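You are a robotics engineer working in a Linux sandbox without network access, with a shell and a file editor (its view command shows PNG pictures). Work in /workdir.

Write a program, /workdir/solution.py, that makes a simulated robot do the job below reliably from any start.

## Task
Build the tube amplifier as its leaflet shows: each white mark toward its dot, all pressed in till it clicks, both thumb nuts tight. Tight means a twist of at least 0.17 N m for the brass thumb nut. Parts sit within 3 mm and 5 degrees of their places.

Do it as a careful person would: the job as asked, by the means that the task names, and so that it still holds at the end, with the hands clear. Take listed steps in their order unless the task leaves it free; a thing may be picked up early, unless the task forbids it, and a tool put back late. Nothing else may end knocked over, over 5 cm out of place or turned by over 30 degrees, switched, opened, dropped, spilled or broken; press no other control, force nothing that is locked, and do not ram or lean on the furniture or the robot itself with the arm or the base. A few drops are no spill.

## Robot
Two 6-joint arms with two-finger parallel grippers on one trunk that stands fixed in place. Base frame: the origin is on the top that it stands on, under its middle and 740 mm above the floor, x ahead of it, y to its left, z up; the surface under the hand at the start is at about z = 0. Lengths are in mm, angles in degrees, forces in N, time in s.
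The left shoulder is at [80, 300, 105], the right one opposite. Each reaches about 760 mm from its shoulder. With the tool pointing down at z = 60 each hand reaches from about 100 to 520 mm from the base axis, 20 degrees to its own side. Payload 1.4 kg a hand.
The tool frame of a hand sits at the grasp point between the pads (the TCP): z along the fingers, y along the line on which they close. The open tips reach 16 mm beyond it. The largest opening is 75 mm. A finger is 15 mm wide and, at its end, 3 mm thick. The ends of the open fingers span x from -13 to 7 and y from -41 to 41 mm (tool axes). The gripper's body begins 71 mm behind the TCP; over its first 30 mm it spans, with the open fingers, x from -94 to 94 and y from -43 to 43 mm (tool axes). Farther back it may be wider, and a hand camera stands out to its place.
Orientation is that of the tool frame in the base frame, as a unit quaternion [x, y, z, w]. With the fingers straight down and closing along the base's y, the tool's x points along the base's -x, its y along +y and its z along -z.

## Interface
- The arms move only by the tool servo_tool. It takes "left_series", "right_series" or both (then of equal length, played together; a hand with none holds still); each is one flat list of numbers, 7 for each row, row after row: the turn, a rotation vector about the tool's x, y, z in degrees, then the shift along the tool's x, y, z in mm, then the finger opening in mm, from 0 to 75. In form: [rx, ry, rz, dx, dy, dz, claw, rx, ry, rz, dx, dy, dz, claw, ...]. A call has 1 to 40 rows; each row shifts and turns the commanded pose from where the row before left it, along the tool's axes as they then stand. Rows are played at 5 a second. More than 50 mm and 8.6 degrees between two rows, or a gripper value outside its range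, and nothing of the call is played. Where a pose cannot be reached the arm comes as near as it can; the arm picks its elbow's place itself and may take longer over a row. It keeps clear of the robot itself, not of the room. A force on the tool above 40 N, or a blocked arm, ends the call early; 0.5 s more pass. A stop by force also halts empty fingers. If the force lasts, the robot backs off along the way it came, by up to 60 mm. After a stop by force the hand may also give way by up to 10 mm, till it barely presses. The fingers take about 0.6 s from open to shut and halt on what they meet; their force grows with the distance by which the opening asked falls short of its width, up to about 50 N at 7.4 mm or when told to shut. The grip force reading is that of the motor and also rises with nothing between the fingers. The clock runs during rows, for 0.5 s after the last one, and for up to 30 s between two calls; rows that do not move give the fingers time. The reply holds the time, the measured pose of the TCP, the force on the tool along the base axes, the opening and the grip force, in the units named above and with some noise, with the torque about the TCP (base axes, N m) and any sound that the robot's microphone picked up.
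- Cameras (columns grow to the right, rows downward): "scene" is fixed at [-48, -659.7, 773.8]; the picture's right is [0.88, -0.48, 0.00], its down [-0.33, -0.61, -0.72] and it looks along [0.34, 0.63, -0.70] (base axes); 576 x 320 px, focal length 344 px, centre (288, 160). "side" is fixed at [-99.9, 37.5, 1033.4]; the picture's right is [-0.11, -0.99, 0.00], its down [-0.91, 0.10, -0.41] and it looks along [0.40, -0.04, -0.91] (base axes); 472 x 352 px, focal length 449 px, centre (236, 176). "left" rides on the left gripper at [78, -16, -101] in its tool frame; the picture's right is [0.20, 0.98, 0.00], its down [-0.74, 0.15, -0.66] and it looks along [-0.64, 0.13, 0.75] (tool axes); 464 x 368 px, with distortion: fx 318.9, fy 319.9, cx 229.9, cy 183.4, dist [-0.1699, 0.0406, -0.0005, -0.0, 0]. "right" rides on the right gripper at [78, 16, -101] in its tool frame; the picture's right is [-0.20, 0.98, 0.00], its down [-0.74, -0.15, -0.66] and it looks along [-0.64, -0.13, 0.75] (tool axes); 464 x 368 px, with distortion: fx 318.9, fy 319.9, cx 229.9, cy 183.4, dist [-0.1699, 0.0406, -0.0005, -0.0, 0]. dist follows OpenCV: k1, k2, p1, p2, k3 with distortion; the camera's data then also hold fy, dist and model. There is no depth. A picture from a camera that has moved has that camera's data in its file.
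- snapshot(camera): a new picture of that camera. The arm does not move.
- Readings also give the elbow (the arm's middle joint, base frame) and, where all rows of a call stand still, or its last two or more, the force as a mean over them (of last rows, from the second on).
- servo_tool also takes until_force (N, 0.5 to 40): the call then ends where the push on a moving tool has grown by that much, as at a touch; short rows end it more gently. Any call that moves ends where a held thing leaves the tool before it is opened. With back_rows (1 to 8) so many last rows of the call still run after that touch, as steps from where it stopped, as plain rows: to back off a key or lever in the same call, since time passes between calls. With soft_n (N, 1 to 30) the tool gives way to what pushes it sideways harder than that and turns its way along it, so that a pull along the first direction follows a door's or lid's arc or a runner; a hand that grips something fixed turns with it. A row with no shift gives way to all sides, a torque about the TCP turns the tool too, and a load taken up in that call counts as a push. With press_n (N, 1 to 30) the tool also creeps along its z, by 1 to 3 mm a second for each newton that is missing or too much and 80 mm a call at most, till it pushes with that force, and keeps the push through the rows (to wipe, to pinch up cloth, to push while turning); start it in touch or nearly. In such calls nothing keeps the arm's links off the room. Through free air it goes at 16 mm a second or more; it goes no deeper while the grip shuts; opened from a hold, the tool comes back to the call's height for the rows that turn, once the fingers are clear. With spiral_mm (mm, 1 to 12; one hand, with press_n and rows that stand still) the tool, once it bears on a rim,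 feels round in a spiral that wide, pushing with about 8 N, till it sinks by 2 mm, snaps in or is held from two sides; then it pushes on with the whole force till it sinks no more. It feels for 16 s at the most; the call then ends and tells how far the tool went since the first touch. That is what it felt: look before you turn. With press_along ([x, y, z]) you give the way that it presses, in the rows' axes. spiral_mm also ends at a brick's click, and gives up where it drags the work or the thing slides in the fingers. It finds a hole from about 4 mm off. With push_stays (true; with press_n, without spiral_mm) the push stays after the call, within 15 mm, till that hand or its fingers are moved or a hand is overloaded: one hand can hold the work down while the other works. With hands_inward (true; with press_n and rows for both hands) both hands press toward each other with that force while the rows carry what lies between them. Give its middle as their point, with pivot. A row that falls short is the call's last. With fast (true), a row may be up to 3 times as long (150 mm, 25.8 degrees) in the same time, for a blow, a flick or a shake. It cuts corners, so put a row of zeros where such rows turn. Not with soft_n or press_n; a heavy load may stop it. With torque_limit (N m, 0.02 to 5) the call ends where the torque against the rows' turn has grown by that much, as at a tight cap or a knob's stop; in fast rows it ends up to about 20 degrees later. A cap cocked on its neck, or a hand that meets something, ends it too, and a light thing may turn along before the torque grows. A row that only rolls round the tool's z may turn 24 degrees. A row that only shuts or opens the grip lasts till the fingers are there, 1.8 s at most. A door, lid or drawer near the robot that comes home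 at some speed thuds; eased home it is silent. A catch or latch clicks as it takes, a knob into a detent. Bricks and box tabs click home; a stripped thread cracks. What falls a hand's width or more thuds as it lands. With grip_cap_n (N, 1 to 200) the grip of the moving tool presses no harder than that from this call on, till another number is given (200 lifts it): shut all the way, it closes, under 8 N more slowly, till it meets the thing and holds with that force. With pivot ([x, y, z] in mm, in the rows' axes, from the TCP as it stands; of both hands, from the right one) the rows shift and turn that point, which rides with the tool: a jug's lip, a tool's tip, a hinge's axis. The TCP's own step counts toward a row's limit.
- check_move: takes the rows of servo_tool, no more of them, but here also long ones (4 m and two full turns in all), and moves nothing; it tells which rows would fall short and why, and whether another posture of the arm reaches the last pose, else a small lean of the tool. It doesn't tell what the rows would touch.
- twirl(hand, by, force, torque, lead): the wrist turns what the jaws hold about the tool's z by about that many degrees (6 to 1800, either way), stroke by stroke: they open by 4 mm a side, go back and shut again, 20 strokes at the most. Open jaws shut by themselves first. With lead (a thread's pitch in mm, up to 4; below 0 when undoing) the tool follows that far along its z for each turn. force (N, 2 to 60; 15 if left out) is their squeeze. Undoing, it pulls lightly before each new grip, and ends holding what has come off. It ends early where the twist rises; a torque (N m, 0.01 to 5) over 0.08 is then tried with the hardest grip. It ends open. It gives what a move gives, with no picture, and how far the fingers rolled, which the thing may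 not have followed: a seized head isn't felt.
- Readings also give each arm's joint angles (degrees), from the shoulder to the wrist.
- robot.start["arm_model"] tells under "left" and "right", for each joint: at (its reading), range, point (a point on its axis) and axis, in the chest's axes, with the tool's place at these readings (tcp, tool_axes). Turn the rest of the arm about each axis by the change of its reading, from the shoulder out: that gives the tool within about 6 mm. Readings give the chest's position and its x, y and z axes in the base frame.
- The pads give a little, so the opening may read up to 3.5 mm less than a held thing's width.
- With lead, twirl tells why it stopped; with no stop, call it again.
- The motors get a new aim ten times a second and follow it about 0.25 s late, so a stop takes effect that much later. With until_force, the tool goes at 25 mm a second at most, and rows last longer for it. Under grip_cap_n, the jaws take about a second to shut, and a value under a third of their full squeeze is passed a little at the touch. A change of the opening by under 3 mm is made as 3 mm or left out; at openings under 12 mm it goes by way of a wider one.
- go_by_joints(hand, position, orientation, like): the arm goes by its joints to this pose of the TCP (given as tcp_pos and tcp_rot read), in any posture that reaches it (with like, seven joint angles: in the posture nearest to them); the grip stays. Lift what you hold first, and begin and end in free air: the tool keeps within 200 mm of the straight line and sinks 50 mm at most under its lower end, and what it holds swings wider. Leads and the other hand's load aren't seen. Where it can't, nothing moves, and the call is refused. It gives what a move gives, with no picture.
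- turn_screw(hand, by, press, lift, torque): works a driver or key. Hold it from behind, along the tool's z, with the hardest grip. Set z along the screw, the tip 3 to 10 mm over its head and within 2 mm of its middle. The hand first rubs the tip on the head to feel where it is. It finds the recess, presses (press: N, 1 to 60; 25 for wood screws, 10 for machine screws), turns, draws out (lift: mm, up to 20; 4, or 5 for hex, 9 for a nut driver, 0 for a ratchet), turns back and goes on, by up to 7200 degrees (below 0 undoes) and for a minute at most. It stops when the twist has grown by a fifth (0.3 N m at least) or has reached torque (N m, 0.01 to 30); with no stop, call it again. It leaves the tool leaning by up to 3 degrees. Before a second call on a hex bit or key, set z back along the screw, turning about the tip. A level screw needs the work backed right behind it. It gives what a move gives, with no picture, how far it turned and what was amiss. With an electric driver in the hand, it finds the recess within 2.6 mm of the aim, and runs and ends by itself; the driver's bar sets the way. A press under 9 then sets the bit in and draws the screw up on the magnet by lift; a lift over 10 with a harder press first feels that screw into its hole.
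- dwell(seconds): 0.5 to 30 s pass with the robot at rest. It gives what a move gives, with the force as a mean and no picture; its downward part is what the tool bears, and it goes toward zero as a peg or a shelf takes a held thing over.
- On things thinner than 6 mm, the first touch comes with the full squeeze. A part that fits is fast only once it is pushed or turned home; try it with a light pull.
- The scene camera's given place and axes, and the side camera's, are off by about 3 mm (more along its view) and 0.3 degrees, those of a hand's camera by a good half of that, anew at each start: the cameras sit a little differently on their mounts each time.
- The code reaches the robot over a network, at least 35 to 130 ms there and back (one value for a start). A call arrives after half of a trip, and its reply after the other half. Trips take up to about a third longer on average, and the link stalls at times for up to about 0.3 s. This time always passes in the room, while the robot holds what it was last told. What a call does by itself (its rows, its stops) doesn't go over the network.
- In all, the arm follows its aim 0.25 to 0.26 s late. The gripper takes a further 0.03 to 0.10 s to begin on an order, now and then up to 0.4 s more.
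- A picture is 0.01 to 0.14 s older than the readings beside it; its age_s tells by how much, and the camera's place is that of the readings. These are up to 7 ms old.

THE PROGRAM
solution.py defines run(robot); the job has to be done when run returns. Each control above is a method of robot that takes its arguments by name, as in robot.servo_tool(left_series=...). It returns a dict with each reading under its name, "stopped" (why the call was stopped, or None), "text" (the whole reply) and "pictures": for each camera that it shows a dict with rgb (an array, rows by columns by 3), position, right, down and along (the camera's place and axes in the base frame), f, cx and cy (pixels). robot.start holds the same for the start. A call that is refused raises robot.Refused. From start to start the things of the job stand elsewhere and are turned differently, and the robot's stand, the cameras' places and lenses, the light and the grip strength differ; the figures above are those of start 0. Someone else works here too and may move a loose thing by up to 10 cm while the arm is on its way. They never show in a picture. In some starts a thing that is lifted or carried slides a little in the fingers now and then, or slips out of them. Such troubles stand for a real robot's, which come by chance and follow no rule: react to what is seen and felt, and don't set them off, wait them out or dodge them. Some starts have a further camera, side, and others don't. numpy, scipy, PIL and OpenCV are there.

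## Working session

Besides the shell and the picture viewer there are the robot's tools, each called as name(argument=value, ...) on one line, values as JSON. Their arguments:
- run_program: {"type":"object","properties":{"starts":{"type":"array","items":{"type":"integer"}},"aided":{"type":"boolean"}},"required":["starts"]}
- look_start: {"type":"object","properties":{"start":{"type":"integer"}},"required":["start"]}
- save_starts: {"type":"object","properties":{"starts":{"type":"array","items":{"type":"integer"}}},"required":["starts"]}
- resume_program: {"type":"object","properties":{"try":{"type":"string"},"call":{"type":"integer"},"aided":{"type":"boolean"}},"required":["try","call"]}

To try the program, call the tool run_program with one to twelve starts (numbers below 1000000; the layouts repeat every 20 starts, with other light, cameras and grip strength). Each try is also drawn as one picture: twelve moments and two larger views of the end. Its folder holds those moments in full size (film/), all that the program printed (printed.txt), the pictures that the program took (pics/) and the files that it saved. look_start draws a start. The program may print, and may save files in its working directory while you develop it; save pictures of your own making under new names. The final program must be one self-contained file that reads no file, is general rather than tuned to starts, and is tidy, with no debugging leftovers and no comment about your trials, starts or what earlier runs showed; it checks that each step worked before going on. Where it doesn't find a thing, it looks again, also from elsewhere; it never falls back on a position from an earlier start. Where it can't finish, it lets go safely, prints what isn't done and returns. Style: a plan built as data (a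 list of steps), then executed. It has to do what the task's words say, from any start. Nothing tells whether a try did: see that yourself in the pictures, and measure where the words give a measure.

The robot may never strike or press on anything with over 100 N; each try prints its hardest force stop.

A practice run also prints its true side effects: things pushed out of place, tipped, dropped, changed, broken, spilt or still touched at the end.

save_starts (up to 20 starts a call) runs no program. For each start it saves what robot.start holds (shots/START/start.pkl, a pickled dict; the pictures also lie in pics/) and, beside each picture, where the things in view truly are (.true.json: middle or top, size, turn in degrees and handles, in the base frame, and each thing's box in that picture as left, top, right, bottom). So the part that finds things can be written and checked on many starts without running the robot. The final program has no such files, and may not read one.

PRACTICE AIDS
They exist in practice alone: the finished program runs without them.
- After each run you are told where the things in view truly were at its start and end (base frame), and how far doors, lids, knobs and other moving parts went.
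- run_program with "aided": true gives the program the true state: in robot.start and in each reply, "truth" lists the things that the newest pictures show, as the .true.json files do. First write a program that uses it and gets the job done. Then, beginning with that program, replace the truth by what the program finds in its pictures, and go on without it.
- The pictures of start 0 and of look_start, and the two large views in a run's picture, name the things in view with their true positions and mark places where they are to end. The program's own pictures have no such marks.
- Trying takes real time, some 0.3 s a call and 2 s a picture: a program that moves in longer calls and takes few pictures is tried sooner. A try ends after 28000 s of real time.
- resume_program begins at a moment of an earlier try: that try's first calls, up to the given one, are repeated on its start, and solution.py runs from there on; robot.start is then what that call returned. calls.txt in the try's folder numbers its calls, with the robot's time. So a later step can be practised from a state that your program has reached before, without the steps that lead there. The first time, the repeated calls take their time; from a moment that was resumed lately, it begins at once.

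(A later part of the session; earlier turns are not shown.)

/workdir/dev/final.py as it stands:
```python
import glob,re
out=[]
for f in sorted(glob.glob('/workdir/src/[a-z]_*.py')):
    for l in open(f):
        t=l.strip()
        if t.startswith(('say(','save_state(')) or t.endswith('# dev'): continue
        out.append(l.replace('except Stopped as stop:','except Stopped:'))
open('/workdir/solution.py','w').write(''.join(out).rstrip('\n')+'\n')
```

```bash
cd /workdir; ls; wc -l src/*.py; cat build.sh
```

```text
__pycache__
a.png
build.sh
dev
mont.py
p
pics
runs
shots
solution.py
src
start0
up.py
v
   125 src/a_base.py
   256 src/b_arm.py
   247 src/c_view.py
   110 src/d_chassis.py
   219 src/e_parts.py
   225 src/e_search.py
   105 src/f_space.py
   247 src/g_bench.py
   447 src/h_hands.py
   212 src/i_guard.py
   187 src/j_nuts.py
    66 src/z_run.py
  2446 total
#!/bin/bash
# build.sh [files after src/[a-y]*.py]; "final" = no hooks
cd /workdir
if [ "$1" = final ]; then python3 dev/final.py; else cat src/[a-y]_*.py "${@:-src/z_run.py}" dev/hooks.py > solution.py; fi
cat src/[a-y]_*.py > dev/lib.py; python3 -m py_compile solution.py
```

```bash
cd /workdir; cat src/a_base.py src/b_arm.py
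```

```text
"""Builds the tube amplifier of the leaflet with two soft arms and their hand cameras.

The arms' readings are off by degrees, so each arm is first calibrated on the chassis, whose
shape is known. Every part is found by its outline, and steered into its place by a picture
that shows the part and the chassis together. Lengths are in mm, angles in degrees.
"""
import functools
import itertools
from dataclasses import dataclass, replace
from typing import Callable

import cv2
import numpy as np
from scipy.sparse.csgraph import dijkstra
from scipy.spatial.transform import Rotation

UP = np.array([0.0, 0.0, 1.0])
HANDS = ("left", "right")


class Trouble(Exception):
    """A step did not go as it should."""


class Stopped(Trouble):
    """A move ended early."""


# ---------------------------------------------------------------- geometry

def turn(vector):
    """The rotation matrix of a rotation vector."""
    return cv2.Rodrigues(np.radians(np.asarray(vector, float)))[0]


def angles(rotation):
    """The rotation vector of a rotation matrix."""
    skew = (rotation - rotation.T)[[2, 0, 1], [1, 2, 0]] / 2
    sine, cosine = np.linalg.norm(skew), (np.trace(rotation) - 1) / 2
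    if cosine < -0.9:
        return Rotation.from_matrix(rotation).as_rotvec(degrees=True)
    return np.degrees(skew * (np.arctan2(sine, cosine) / sine if sine > 1e-9 else 1.0))


def frame(place=(0, 0, 0), rotation=np.eye(3)):
    pose = np.eye(4)
    pose[:3, :3], pose[:3, 3] = rotation, place
    return pose


def upright(place, yaw=0.0):
    return frame(place, turn(UP * yaw))


def tool_pose(place, yaw, lean):
    """Fingers down, closing level, and leaning away from the camera's side by lean."""
    return frame(place, turn(UP * yaw) @ turn([0, -lean, 0]) @ np.diag([-1.0, 1.0, -1.0]))


def inverse(pose):
    return frame(-pose[:3, 3] @ pose[:3, :3], pose[:3, :3].T)


def carry(pose, points):
    return np.asarray(points, float) @ pose[:3, :3].T + pose[:3, 3]


def shifted(pose, shift):
    return frame(pose[:3, 3] + shift, pose[:3, :3])


def nudged(pose, step):
    """The pose shifted by step[:3] and turned about its own origin by step[3:]."""
    return frame(pose[:3, 3] + step[:3], turn(step[3:]) @ pose[:3, :3])


def gap(start, end):
    """The step that nudges start into end."""
    return np.r_[end[:3, 3] - start[:3, 3], angles(end[:3, :3] @ start[:3, :3].T)]


def between(start, end, shift, swing):
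    """Poses from start (left out) to end, at most shift and swing apart."""
    step = gap(start, end)
    count = int(max(np.linalg.norm(step[:3]) / shift, np.linalg.norm(step[3:]) / swing)) + 1
    return [nudged(start, step * (i + 1) / count) for i in range(count)]


def unit(vector):
    return vector / np.linalg.norm(vector)


def wrap(angle):
    return (angle + 180.0) % 360.0 - 180.0


def bearing(vector):
    return float(np.degrees(np.arctan2(vector[1], vector[0])))


def yaw_of(pose):
    """The heading of an upright thing or of a hand whose fingers close level."""
    return wrap(bearing(pose[:3, 1]) - 90.0)


def lean_of(pose):
    return float(np.degrees(np.arctan2(-pose[2, 0], -pose[2, 2])))


def tilt_of(pose):
    return float(np.degrees(np.arccos(np.clip(pose[2, 2], -1, 1))))


def minimise(misses, values, rounds=4, outlier=3.0):
    """Gauss-Newton on misses that are scaled to their deviations; large ones count less."""
    values = np.array(values, float)
    for done in range(rounds):
        miss = misses(values)
        slopes = np.array([misses(values + step) - miss for step in np.eye(len(values)) * 0.01]).T
        slopes *= 100.0
        weights = outlier / np.maximum(np.abs(miss), outlier) if done else np.ones(len(miss))
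        values -= np.linalg.lstsq(slopes * np.sqrt(weights)[:, None], miss * np.sqrt(weights))[0]
    return values


# ---------------------------------------------------------------- the arms

class Chain:
    """The kinematics of one arm, with a model of how its readings err."""

    # Joint offsets, sag of the three pitch joints, shift and turn of the base and of the camera.
    SPREAD = np.repeat([0.7, 3.0, 0.7, 3.0, 0.7, 1.8, 0.2], 3)
    # The joints' springs in N m per radian.
    STIFFNESS = np.array([85.0, 85.0, 85.0, 11.0, 11.0, 11.0])
    # Points in the left hand's tool frame, and how far they have to stay from its own upper arm.
    BUMPERS = np.array([(77, -20, -129, 80), (78, 0, -101, 80), (0, 0, 0, 80), (-40, 0, -65, 129)])

    def __init__(self, model, chest):
        self.used = [i for i, axis in enumerate(model["axis"]) if any(axis)]
        self.home = np.array(model["at"])[self.used]
        self.limits = np.array(model["range"])[self.used]
        self.points = carry(chest, np.array(model["point"])[self.used])
        axes = np.array(model["axis"])[self.used] @ chest[:3, :3].T
        self.axes = axes / np.linalg.norm(axes, axis=1, keepdims=True)
        tool_axes = Rotation.from_matrix(np.array(model["tool_axes"]).T).as_matrix()
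        self.tool = chest @ frame(model["tcp"], tool_axes)
        self.home_jacobian = self.forward(self.home)[1]
        self.side = np.sign(self.points[0, 1])
        self.errors = np.zeros(len(self.SPREAD))
        self.berth = 0.0
        self.guess = self.home

    def forward(self, joints):
        """The tool's pose, its Jacobian and the joints' places."""
        rotation, shift, points, axes = np.eye(3), np.zeros(3), [], []
        for point, axis, angle in zip(self.points, self.axes, joints - self.home):
            points.append(rotation @ point + shift)
            axes.append(rotation @ axis)
            rotation = rotation @ turn(axis * angle)
            shift = points[-1] - rotation @ point
        pose = frame(shift, rotation) @ self.tool
        axes, points = np.array(axes), np.array(points)
        return pose, np.vstack([np.radians(np.cross(axes, pose[:3, 3] - points)).T, axes.T]), points

    def solve(self, pose):
        """Joint angles for a pose, whatever their limits, or None."""
        for start in (self.guess, self.home):
            joints = start.copy()
            for _ in range(25):
                reached, jacobian, _ = self.forward(joints)
                miss = gap(reached, pose)
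                if np.abs(miss).max() < 0.02:
                    if self.margin(joints) > 0:
                        self.guess = joints
                    return joints
                step = np.linalg.solve(jacobian.T @ jacobian + 1e-3 * np.eye(6), jacobian.T @ miss)
                joints = joints + step * min(1.0, 20.0 / np.abs(step).max())
        return None

    def margin(self, joints):
        return min((joints - self.limits[:, 0]).min(), (self.limits[:, 1] - joints).min())

    def offsets(self, jacobian, errors):
        offsets = errors[:6].copy()
        offsets[1:4] += errors[6:9] * (self.home_jacobian - jacobian)[2, 1:4] / np.radians(300.0)
        return offsets

    def footing(self, errors):
        """The base's displacement, given that the TCP is read about right at the start."""
        drift = self.home_jacobian[:3] @ errors[:6]
        return nudged(frame(self.tool[:3, 3]), errors[9:15]) @ frame(-self.tool[:3, 3] - drift)

    def correction(self, joints, errors=None):
        """The transform that takes a read pose to the true one."""
        errors = self.errors if errors is None else errors
        read, jacobian, _ = self.forward(joints)
        true = self.forward(joints + self.offsets(jacobian, errors))[0]
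        return self.footing(errors) @ true @ inverse(read)

    def mount(self, nominal, errors=None):
        """The camera's pose in the tool's frame."""
        return nudged(nominal, (self.errors if errors is None else errors)[15:])

    def joints_for(self, pose):
        """What the joints read when the tool truly is at this pose, or None."""
        joints = self.solve(inverse(self.footing(self.errors)) @ pose)
        if joints is None:
            return None
        return joints - self.offsets(self.forward(joints)[1], self.errors)

    def reaches(self, pose, margin=2.5):
        """Whether the joints allow the pose, as read and in truth, and the hand clears its arm."""
        joints, true = self.joints_for(pose), self.solve(pose)
        if joints is None or true is None or min(self.margin(joints), self.margin(true) + 1.5) < margin:
            return False
        read, _, (_, shoulder, elbow, *_) = self.forward(joints)
        upper_arm = np.vstack([np.linspace(shoulder - 100 * UP, shoulder, 4),
                               np.linspace(shoulder, elbow, 10)])
        hand = carry(read, self.BUMPERS[:, :3] * [1, self.side, 1])
        room = np.linalg.norm(upper_arm[:, None] - hand, axis=2) - self.BUMPERS[:, 3]
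        return room.min() > self.berth

    def wound(self, joints, lever, force):
        """How far a force, at a lever from the TCP, winds the joints' springs."""
        jacobian = self.forward(joints + self.errors[:6])[1]
        torque = np.degrees(jacobian[:3]).T @ force + jacobian[3:].T @ np.cross(lever, force)
        return np.degrees(torque / 1000 / self.STIFFNESS)

    def loaded(self, aim, lever, force):
        """The aim that makes the hand, resting at aim, push with just this force."""
        joints = self.solve(aim)
        if joints is None:
            raise Trouble("a pose is out of reach")
        wound = self.forward(joints + self.wound(joints, lever, force))[0]
        return wound @ inverse(self.forward(joints)[0]) @ aim


class Link:
    """The robot, its newest reply and what it has heard."""

    def __init__(self, robot):
        self.robot, self.reply, self.sounds = robot, robot.start, []

    def call(self, control, **arguments):
        reply = getattr(self.robot, control)(**arguments)
        self.sounds += [line for line in reply["text"].splitlines() if line.startswith("heard")]
        return reply

    def play(self, aims, rest=0, **options):
        """Sends the commanded poses of one or both arms as rows, which count in tenths."""
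        count = max(map(len, aims.values())) + rest
        for first in range(0, count, 40):
            series = {}
            for arm, poses in aims.items():
                rows = series[arm.name + "_series"] = []
                for index in range(first, min(first + 40, count)):
                    step = inverse(arm.aim) @ poses[index] if index < len(poses) else np.eye(4)
                    row = np.round([*angles(step[:3, :3]), *step[:3, 3], arm.claw], 1)
                    arm.aim = arm.aim @ frame(row[3:6], turn(row[:3]))
                    rows += row.tolist()
            try:
                self.reply = self.call("servo_tool", **series, **options)
                short = [line for line in self.reply["text"].splitlines() if "out of reach" in line]
                stopped = self.reply["stopped"] or " ".join(short)
            except self.robot.Refused as refusal:
                stopped = str(refusal)
            if stopped:
                for arm in aims:
                    arm.aim = arm.reading
                    if "robot's body" in stopped:
                        arm.chain.berth = min(16.0, arm.chain.berth + 8.0)
                raise Stopped(stopped)

    def heard(self, sound):
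        return any(sound in line for line in self.sounds)


class Arm:
    """Moves one hand through true poses."""

    OPEN = 75.0

    def __init__(self, link, name):
        self.link, self.name, start = link, name, link.robot.start
        chest = frame(start["chest position"], np.array(start["chest axes"]).T)
        self.chain = Chain(start["arm_model"][name], chest)
        self.base, self.side = self.chain.points[0], self.chain.side
        self.rest = np.array([260.0, self.base[1], 210.0])
        self.aim = self.reading
        self.claw = self.OPEN
        # The camera's given place is off by a shift that stays the same in the base frame.
        camera = picture_pose(start["pictures"][name])
        self.lens = frame((78, -16 * self.side, -101), (inverse(self.reading) @ camera)[:3, :3])
        self.misplaced = (camera - self.reading @ self.lens)[:3, 3]
        # The part in the hand, its pose there as last seen, and as it was taken.
        self.part = self.hold = self.taken = None
        # Where along the tool's y the camera sees the fingers meet.
        self.middle = 0.0

    def read(self, quantity):
        return np.array(self.link.reply["%s_%s" % (self.name, quantity)], float)

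    @property
    def reading(self):
        return frame(self.read("tcp_pos"), Rotation.from_quat(self.read("tcp_rot")).as_matrix())

    @property
    def joints(self):
        return self.read("joint angles")[self.chain.used]

    @property
    def pose(self):
        return self.chain.correction(self.joints) @ self.reading

    @property
    def opening(self):
        return float(self.read("opening"))

    @property
    def parked(self):
        return np.linalg.norm(self.pose[:3, 3] - self.rest) < 30

    @property
    def lag(self):
        """How far the hand is from where it is told to be."""
        return float(np.linalg.norm(gap(self.reading, self.aim)[:3]))

    def as_read(self, pose):
        joints = self.chain.joints_for(pose)
        if joints is None:
            raise Trouble("a pose is out of the %s arm's reach" % self.name)
        return inverse(self.chain.correction(joints)) @ pose

    def play(self, aims, rest=0, **options):
        self.link.play({self: aims}, rest, **options)

    def move(self, *poses, step=20.0, swing=6.0, rest=0):
        """Goes through true poses in straight lines."""
        aims = [self.aim]
        for pose in poses:
            aims += between(aims[-1], self.as_read(pose), step, swing)
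        self.play(aims[1:], rest)

    def nudge(self, change, step=20.0, rest=0):
        """Shifts and turns the commanded pose."""
        change = np.r_[change, np.zeros(6 - len(change))]
        self.play(between(self.aim, nudged(self.aim, change), step, 6.0), rest)

    def settle(self, pose, within=0.8, tries=5):
        """Works against the joints' friction till the hand is at the pose."""
        for _ in range(tries):
            miss = gap(self.pose, pose)
            there = np.linalg.norm(miss[:3]) < within and np.linalg.norm(miss[3:]) < 0.8
            if there or self.lag > 18:
                break
            self.nudge(miss * [0.8, 0.8, 0.6, 0.6, 0.6, 0.6])

    def gives(self):
        """Whether what the hand holds follows a light pull upward."""
        low = self.pose[2, 3]
        self.nudge(UP * (9 + max(0.0, self.reading[2, 3] - self.aim[2, 3])), step=4)
        say('  pulled', round(self.pose[2, 3] - low, 1), self.read('contact_force'))
        return self.pose[2, 3] - low > 2.5

    def fingers(self, opening, rest=2, **options):
        self.claw = float(np.clip(opening, 0.0, self.OPEN))
        self.play([], rest, **options)

    def look(self):
        """A picture of the hand's camera, placed by the calibrated readings."""
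        view = View(self.link.call("snapshot", camera=self.name)["pictures"][self.name])
        view.hand, view.joints, view.opening = self.name, self.joints, self.opening
        view.reading = shifted(view.pose, -self.misplaced) @ inverse(self.lens)
        self.place(view)
        return view

    def place(self, view, errors=None):
        view.mount = self.chain.mount(self.lens, errors)
        view.pose = self.chain.correction(view.joints, errors) @ view.reading @ view.mount
```

```bash
cd /workdir; cat src/c_view.py src/d_chassis.py
```

```text
# ---------------------------------------------------------------- pictures and outlines

def picture_pose(picture):
    axes = np.array([picture["right"], picture["down"], picture["along"]]).T
    return frame(picture["position"], Rotation.from_matrix(axes).as_matrix())


# A finger's corners in the tool's frame: x, distance outward from its pad, z.
FINGER = np.array([(7, 0, 16), (7, 3, 16), (-3, 0, 16), (-3, 3, 16), (7, 0, -20), (7, 10, -20),
                   (-38, 0, -20), (-38, 10, -20), (7, 17, -40), (-58, 17, -40), (-58, 0, -40),
                   (7, 0, -68), (7, 29, -68), (-92, 0, -68), (-92, 36, -62)], float)
RAIL_Z = -68.0


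class View:
    """One picture with its camera."""

    def __init__(self, picture):
        self.rgb = np.asarray(picture["rgb"])
        self.image = cv2.GaussianBlur(self.rgb.astype(np.float32), (0, 0), 0.8)
        self.focal = np.array([picture["f"], picture.get("fy", picture["f"])])
        self.centre = np.array([picture["cx"], picture["cy"]])
        self.dist = np.array(picture.get("dist", np.zeros(5)), float)
        self.pose = picture_pose(picture)
        self.hand = self.joints = self.opening = self.reading = self.mount = None
        self.memory = {}

    @property
    def eye(self):
        return self.pose[:3, 3]

    @property
    def tool(self):
        return self.pose @ inverse(self.mount)

    def bend(self, flat):
        k1, k2, p1, p2, k3 = self.dist
        x, y = flat[..., 0], flat[..., 1]
        r2 = x * x + y * y
        skew = np.stack([2 * p1 * x * y + p2 * (r2 + 2 * x * x),
                         p1 * (r2 + 2 * y * y) + 2 * p2 * x * y], -1)
        return (1 + r2 * (k1 + r2 * (k2 + r2 * k3)))[..., None], skew

    def pixels(self, points, pose=None):
        pose = self.pose if pose is None else pose
        local = (np.asarray(points, float) - pose[:3, 3]) @ pose[:3, :3]
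        flat = np.clip(local[..., :2] / np.maximum(local[..., 2:], 1.0), -1.6, 1.6)
        scale, skew = self.bend(flat)
        return (flat * scale + skew) * self.focal + self.centre

    def rays(self, pixels):
        """Lines of sight in the camera's frame."""
        flat = bent = (np.asarray(pixels, float) - self.centre) / self.focal
        for _ in range(10):
            scale, skew = self.bend(flat)
            flat = (bent - skew) / scale
        return np.concatenate([flat, np.ones_like(flat[..., :1])], -1)

    def at_height(self, pixels, height):
        rays = self.rays(pixels) @ self.pose[:3, :3].T
        return self.eye + rays * (height - self.eye[2]) / np.minimum(rays[..., 2:], -1e-3)

    def finger_mask(self):
        """Which pixels show something else than the hand itself."""
        mask = np.ones(self.rgb.shape[:2], np.uint8)
        solids = [np.array([(x, y, z) for x in (-94, 7) for y in np.linspace(-75, 75, 13)
                            for z in (RAIL_Z, -110)])]
        for side in (-1, 1):
            corners = (FINGER + [0, self.opening / 2, 0]) * [1, side, 1]
            solids += [corners[:8], corners[4:11], corners[[4, 6, 8, 9, 10, 11, 12, 13, 14]]]
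        for solid in solids:
            hull = cv2.convexHull(np.round(self.pixels(solid, self.mount)).astype(np.int32))
            cv2.fillConvexPoly(mask, hull, 0)
        mask[[0, -1]] = mask[:, [0, -1]] = 0
        return cv2.erode(mask, np.ones((7, 7), np.uint8)) > 0

    def shows(self, pixels):
        return lookup(self.kept(View.finger_mask), pixels)

    def kept(self, function, *arguments):
        """What a function makes of this view, worked out only once."""
        key = (function, *arguments)
        if key not in self.memory:
            self.memory[key] = function(self, *arguments)
        return self.memory[key]

    def colours(self, pixels):
        flat = np.asarray(pixels, np.float32).reshape(-1, pixels.shape[-2], 2)
        colours = cv2.remap(self.image, flat, None, cv2.INTER_CUBIC, borderMode=cv2.BORDER_REPLICATE)
        return colours.reshape(*pixels.shape[:-1], 3)

    def edges(self, points, tangents, reach, pose=None):
        """The nearest strong edge across each outline point: its pixel, normal and strength."""
        start = self.pixels(points, pose)
        along = self.pixels(points + 0.2 * tangents, pose) - start
        along /= np.linalg.norm(along, axis=1, keepdims=True) + 1e-9
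        normal = along[:, ::-1] * [1, -1]
        steps = np.arange(-reach - 1.25, reach + 1.3, 0.25)
        line = start[:, None] + normal[:, None] * steps[:, None]
        profile = sum(self.colours(line + k * along[:, None]) for k in (-1.5, 0, 1.5)) / 3
        slope = np.linalg.norm(profile[:, 8:] - profile[:, :-8], axis=2)
        steps = steps[4:-4]
        peak = (slope[:, 1:-1] >= slope[:, :-2]) & (slope[:, 1:-1] >= slope[:, 2:])
        merit = peak * slope[:, 1:-1] / (1 + (steps[1:-1] / (0.7 * reach)) ** 2)
        best = merit.argmax(1)
        rows = np.arange(len(best))
        level = profile[rows, best + 5].mean(1)
        strength = peak[rows, best] * slope[rows, best + 1] / (12 + 0.12 * level)
        return start + normal * steps[best + 1, None], normal, strength


def lookup(table, pixels):
    """A table's entries at pixels; those outside get its border's."""
    x = np.clip(np.rint(pixels[..., 0]), 0, table.shape[1] - 1).astype(int)
    y = np.clip(np.rint(pixels[..., 1]), 0, table.shape[0] - 1).astype(int)
    return table[y, x]


def arc(centre, radius, middle=0.0, half=180.0, spacing=3.0):
    """Points and tangents of a level arc."""
    count = max(4, int(np.radians(2 * half) * radius / spacing))
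    turns = np.radians(middle + half * (2 * (np.arange(count) + 0.5) / count - 1))
    x, y, zero = np.cos(turns), np.sin(turns), np.zeros(count)
    return np.c_[centre[0] + radius * x, centre[1] + radius * y, centre[2] + zero, -y, x, zero]


def stroke(start, end, spacing=3.0):
    """Points and tangents of a straight line."""
    start, end = np.array(start, float), np.array(end, float)
    length = np.linalg.norm(end - start)
    count = max(1, int(length / spacing))
    points = start + (end - start) * ((np.arange(count) + 0.5) / count)[:, None]
    return np.c_[points, np.tile((end - start) / length, (count, 1))]


def flanks(eye, centre, radius, low, high, spacing=3.0):
    """The two sides of an upright cylinder as the eye sees them."""
    toward = eye[:2] - centre[:2]
    half = np.degrees(np.arccos(min(1.0, radius / np.linalg.norm(toward))))
    sides = [np.r_[centre[:2], 0] + turn(UP * (bearing(toward) + s * half))[:, 0] * radius
             for s in (-1, 1)]
    return np.vstack([stroke(side + UP * low, side + UP * high, spacing) for side in sides])


def near_rim(eye, centre, radius, half=80.0, spacing=3.0):
    return arc(centre, radius, bearing(eye[:2] - centre[:2]), half, spacing)


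def far_rim(eye, centre, radius, half=85.0, spacing=3.0):
    return arc(centre, radius, bearing(eye[:2] - centre[:2]) + 180, half, spacing)


def hidden(eye, points, pillars):
    """Which points lie behind upright cylinders (x, y, radius, low, high)."""
    covered = np.zeros(points.shape[:-1], bool)
    sight = points - eye
    square = (sight[..., :2] ** 2).sum(-1) + 1e-9
    for x, y, radius, low, high in pillars:
        nearest = sight[..., :2] @ ([x, y] - eye[:2]) / square
        spread = nearest ** 2 - (np.sum(([x, y] - eye[:2]) ** 2) - radius ** 2) / square
        half = np.sqrt(np.maximum(spread, 0))
        enter, leave = np.maximum(nearest - half, 0), np.minimum(nearest + half, 1)
        first, last = eye[2] + sight[..., 2] * enter, eye[2] + sight[..., 2] * leave
        covered |= ((leave > enter) & (np.minimum(first, last) < high)
                    & (np.maximum(first, last) > low))
    return covered


@dataclass
class Fit:
    pose: np.ndarray
    support: float = 0.0
    count: int = 0
    weight: np.ndarray = None


def fit_outline(view, pose, outline, spread, reaches, pillars=(), spots=None, prior=None):
    """Moves a thing from pose till its outline lies on the picture's edges.

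    outline(eye) gives points and tangents in the thing's frame. spread tells how far the thing
    may lie from the prior pose: six deviations, or a whitening matrix. spots pairs points of
    the thing with the pixels that may show them.
    """
    prior = pose if prior is None else prior
    whiten = np.diag(1 / np.asarray(spread, float)) if np.ndim(spread) == 1 else spread
    marks, blobs = spots if spots and len(spots[1]) else (np.zeros((0, 3)), np.zeros((1, 2)))
    fit = Fit(pose)
    for reach in reaches:
        shape = outline(carry(inverse(fit.pose), view.eye))
        points = carry(fit.pose, shape[:, :3])
        seen = view.shows(view.pixels(points)) & ~hidden(view.eye, points, pillars)
        if seen.sum() < 8:
            return Fit(pose)
        found, normal, strength = view.edges(points[seen], shape[seen, 3:] @ fit.pose[:3, :3].T,
                                             reach)
        trust = np.clip(strength - 0.3, 0, 1)
        apart = np.linalg.norm(view.pixels(carry(fit.pose, marks))[:, None] - blobs, axis=2)
        close = apart.min(1) < 1.5 * reach
        model = np.vstack([shape[seen, :3], marks[close], marks[close]])
        found = np.vstack([found] + [blobs[apart.argmin(1)[close]]] * 2)
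        normal = np.vstack([normal, np.repeat(np.eye(2), close.sum(), 0)])
        trust = np.r_[trust, np.full(2 * close.sum(), 10.0)]

        def misses(moved):
            return ((view.pixels(carry(moved, model)) - found) * normal).sum(1)

        steps = np.eye(6) * 0.01
        slopes = np.array([misses(nudged(fit.pose, step)) for step in steps]).T
        slopes = (slopes - misses(fit.pose)[:, None]) / 0.01
        for _ in range(5):
            miss = misses(fit.pose)
            weights = trust / (1 + (miss / (0.25 * reach)) ** 2) / (0.4 + 0.2 * reach) ** 2
            fit.weight = slopes.T @ (slopes * weights[:, None])
            pull = slopes.T @ (weights * miss) + whiten.T @ whiten @ gap(prior, fit.pose)
            fit.pose = nudged(fit.pose, -np.linalg.solve(fit.weight + whiten.T @ whiten, pull))
        on_edge = (np.abs(misses(fit.pose)) < 1.0) & (trust > 0.2)
        fit.count = int(on_edge.sum())
        fit.support = float(on_edge.mean())
    return fit


def white_dots(view):
    """The pixels of small white spots on a reddish ground."""
    light = view.image.min(2)
    ground = cv2.morphologyEx(light, cv2.MORPH_OPEN,
                              cv2.getStructuringElement(cv2.MORPH_ELLIPSE, (25, 25)))
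    ground = np.minimum(ground, cv2.medianBlur(light.astype(np.uint8), 31))
    peak = cv2.dilate(light, np.ones((5, 5), np.uint8))
    bright = (light > (peak + ground) / 2) & (peak > 1.5 * ground + 20)
    dots = []
    for x, y, w, h, area in cv2.connectedComponentsWithStats(bright.astype(np.uint8))[2][1:]:
        window = np.s_[y - 3:y + h + 3, x - 3:x + w + 3]
        if (not 8 <= area <= 450 or area < 0.58 * w * h or max(w, h) > 2.4 * min(w, h)
                or min(x, y) < 3 or light[window].shape != (h + 6, w + 6)):
            continue
        patch = view.image[window]
        ring = np.r_[patch[0], patch[-1], patch[:, 0], patch[:, -1]]
        around, top = np.median(ring, 0), light[window].max()
        if (around[0] < 1.1 * around[1]
                or np.percentile(ring.min(1), 92) > 0.7 * around.min() + 0.3 * top):
            continue
        mass = np.clip((light[window] - around.min()) / (top - around.min()) * 2.5 - 0.75, 0, 1)
        rows, columns = np.mgrid[window]
        dots.append([(mass * columns).sum() / mass.sum(), (mass * rows).sum() / mass.sum()])
    return np.array(dots).reshape(-1, 2)


# ---------------------------------------------------------------- the chassis

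# The kit's measures. The chassis' frame lies on its top at the middle socket, x to the rear.
MAT_Z, RACK_Z, DECK_Z = 9.0, 25.5, 60.2
DOTS = np.array([(32, 115, 0), (39, 40, 0), (39, -40, 0), (32, -115, 0), (-21, 65, 0), (-21, 0, 0),
                 (-21, -65, 0), (-42.5, 125, 0), (-42.5, -125, 0)], float)
SOCKETS = [(60, 115), (60, 40), (60, -40), (60, -115), (0, 65), (0, 0), (0, -65)]
COLLARS = [(-61.5, 56), (-61.5, 0), (-61.5, -56)]
SHAFTS = [(-63.3, 125), (-63.3, -125)]
POSTS = [(0, 125), (0, -125)]
SOCKET_R, SOCKET_Z = 16.75, 14.6
FLANGE_R, FLANGE_Z, COLLAR_R, COLLAR_Z = 16.0, 6.75, 11.35, 18.85
SHAFT_R, SHAFT_Z = 2.8, 15.3
POST_R, POST_Z, STUD_R, STUD_Z = 6.9, 114.0, 3.0, 126.0


def chassis_outline(eye, covered=()):
    """The edges of the sockets, collars and posts; covered names those that hold a part."""
    shapes = []
    for socket in SOCKETS:
        shapes += [near_rim(eye, np.r_[socket, 0], SOCKET_R, 70),
                   flanks(eye, np.array(socket), SOCKET_R, 2, SOCKET_Z - 2)]
        if socket not in covered:
            shapes.append(far_rim(eye, np.r_[socket, SOCKET_Z], SOCKET_R))
    for collar in COLLARS:
        shapes.append(near_rim(eye, np.r_[collar, FLANGE_Z], FLANGE_R, 100))
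        if collar not in covered:
            shapes.append(arc(np.r_[collar, COLLAR_Z], COLLAR_R))
    shapes += [flanks(eye, np.array(post), POST_R, 8, POST_Z - 5, 8) for post in POSTS]
    return np.vstack(shapes)


def chassis_guesses(view, dots):
    """Poses of the chassis that put three or more of its dots on dots in the picture."""
    flat = view.at_height(dots, DECK_Z)
    near = np.linalg.norm(flat - view.eye, axis=1) < 480
    dots, seen, known = dots[near], flat[near, :2] @ [1, 1j], DOTS[:, :2] @ [1, 1j]
    matches = {}
    for i, j in itertools.combinations(range(len(seen)), 2):
        for a, b in itertools.permutations(range(len(known)), 2):
            factor = (seen[i] - seen[j]) / (known[a] - known[b])
            if abs(abs(factor) - 1) > 0.3 or abs(np.angle(factor, deg=True)) > 50:
                continue
            origin = seen[i] - factor * known[a]
            apart = np.abs((known * factor + origin)[:, None] - seen)
            pairs = tuple((k, apart[k].argmin()) for k in np.flatnonzero(apart.min(1) < 11))
            if len(pairs) >= 3:
                matches[pairs] = upright([origin.real, origin.imag, DECK_Z],
                                         np.angle(factor, deg=True))
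    guesses = []
    for pairs in sorted(matches, key=len, reverse=True)[:25]:
        marks, blobs = (list(indices) for indices in zip(*pairs))

        def misses(step):
            moved = view.pixels(carry(nudged(matches[pairs], step), DOTS[marks]))
            return np.r_[(moved - dots[blobs]).ravel() / 0.5, step / [99, 99, 20, 4, 4, 99]]

        step = minimise(misses, np.zeros(6), 6, 1.0)
        pose = nudged(matches[pairs], step)
        apart = np.linalg.norm(view.pixels(carry(pose, DOTS))[:, None] - dots, axis=2).min(1)
        if tilt_of(pose) < 12:
            guesses.append(((apart < 1.5).sum() - np.abs(misses(step)).sum() / 50, pose))
    return [pose for _, pose in sorted(guesses, key=lambda guess: -guess[0])[:3]]


def find_chassis(view, pillars=(), covered=()):
    """The chassis' pose as this view has it, with no earlier knowledge; or None."""
    dots = white_dots(view)
    fits = [fit_outline(view, pose, lambda eye: chassis_outline(eye, covered),
                        [30, 30, 20, 4, 4, 10], (5, 3, 2), pillars, (DOTS, dots))
            for pose in chassis_guesses(view, dots)]
    fits = [fit for fit in fits if fit.support > 0.55 and fit.count > 70]
    return max(fits, key=lambda fit: fit.count, default=None)


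def track_chassis(view, pose, doubt=1.0, pillars=(), covered=()):
    """The chassis' pose as this view has it, near a known one; or None."""
    fit = fit_outline(view, pose, lambda eye: chassis_outline(eye, covered),
                      doubt * np.array([2, 2, 1.5, 0.4, 0.4, 0.5]), (8 * doubt ** 0.5, 5, 3, 2),
                      pillars, (DOTS, white_dots(view)))
    return fit if fit.support > 0.55 and fit.count > 30 else None


def calibrate(arms, sightings):
    """Fits the arms' error models to views of the chassis.

    Gives the chassis' pose, and the hands of the views that agree with it.
    """
    size = len(Chain.SPREAD)
    first = sightings[0][0].pose @ sightings[0][1]

    def misses(values):
        chassis = upright([*values[-3:-1], DECK_Z], values[-1])
        errors = dict(zip(HANDS, values[:-3].reshape(2, size)))
        parts = [errors[hand] / Chain.SPREAD for hand in HANDS]
        for view, seen in sightings:
            arms[view.hand].place(view, errors[view.hand])
            parts.append(gap(view.pose, chassis @ inverse(seen)) / ([0.7] * 3 + [0.18] * 3))
        return np.concatenate(parts)

    start = np.r_[[*arms["left"].chain.errors, *arms["right"].chain.errors], first[:2, 3],
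                  yaw_of(first)]
    values = minimise(misses, start)
    for hand, errors in zip(HANDS, values[:-3].reshape(2, size)):
        arms[hand].chain.errors = errors
    worst = np.abs(misses(values)[2 * size:]).reshape(-1, 6).max(1)
    return (upright([*values[-3:-1], DECK_Z], values[-1]),
            [view.hand for (view, _), miss in zip(sightings, worst) if miss < 5])
```

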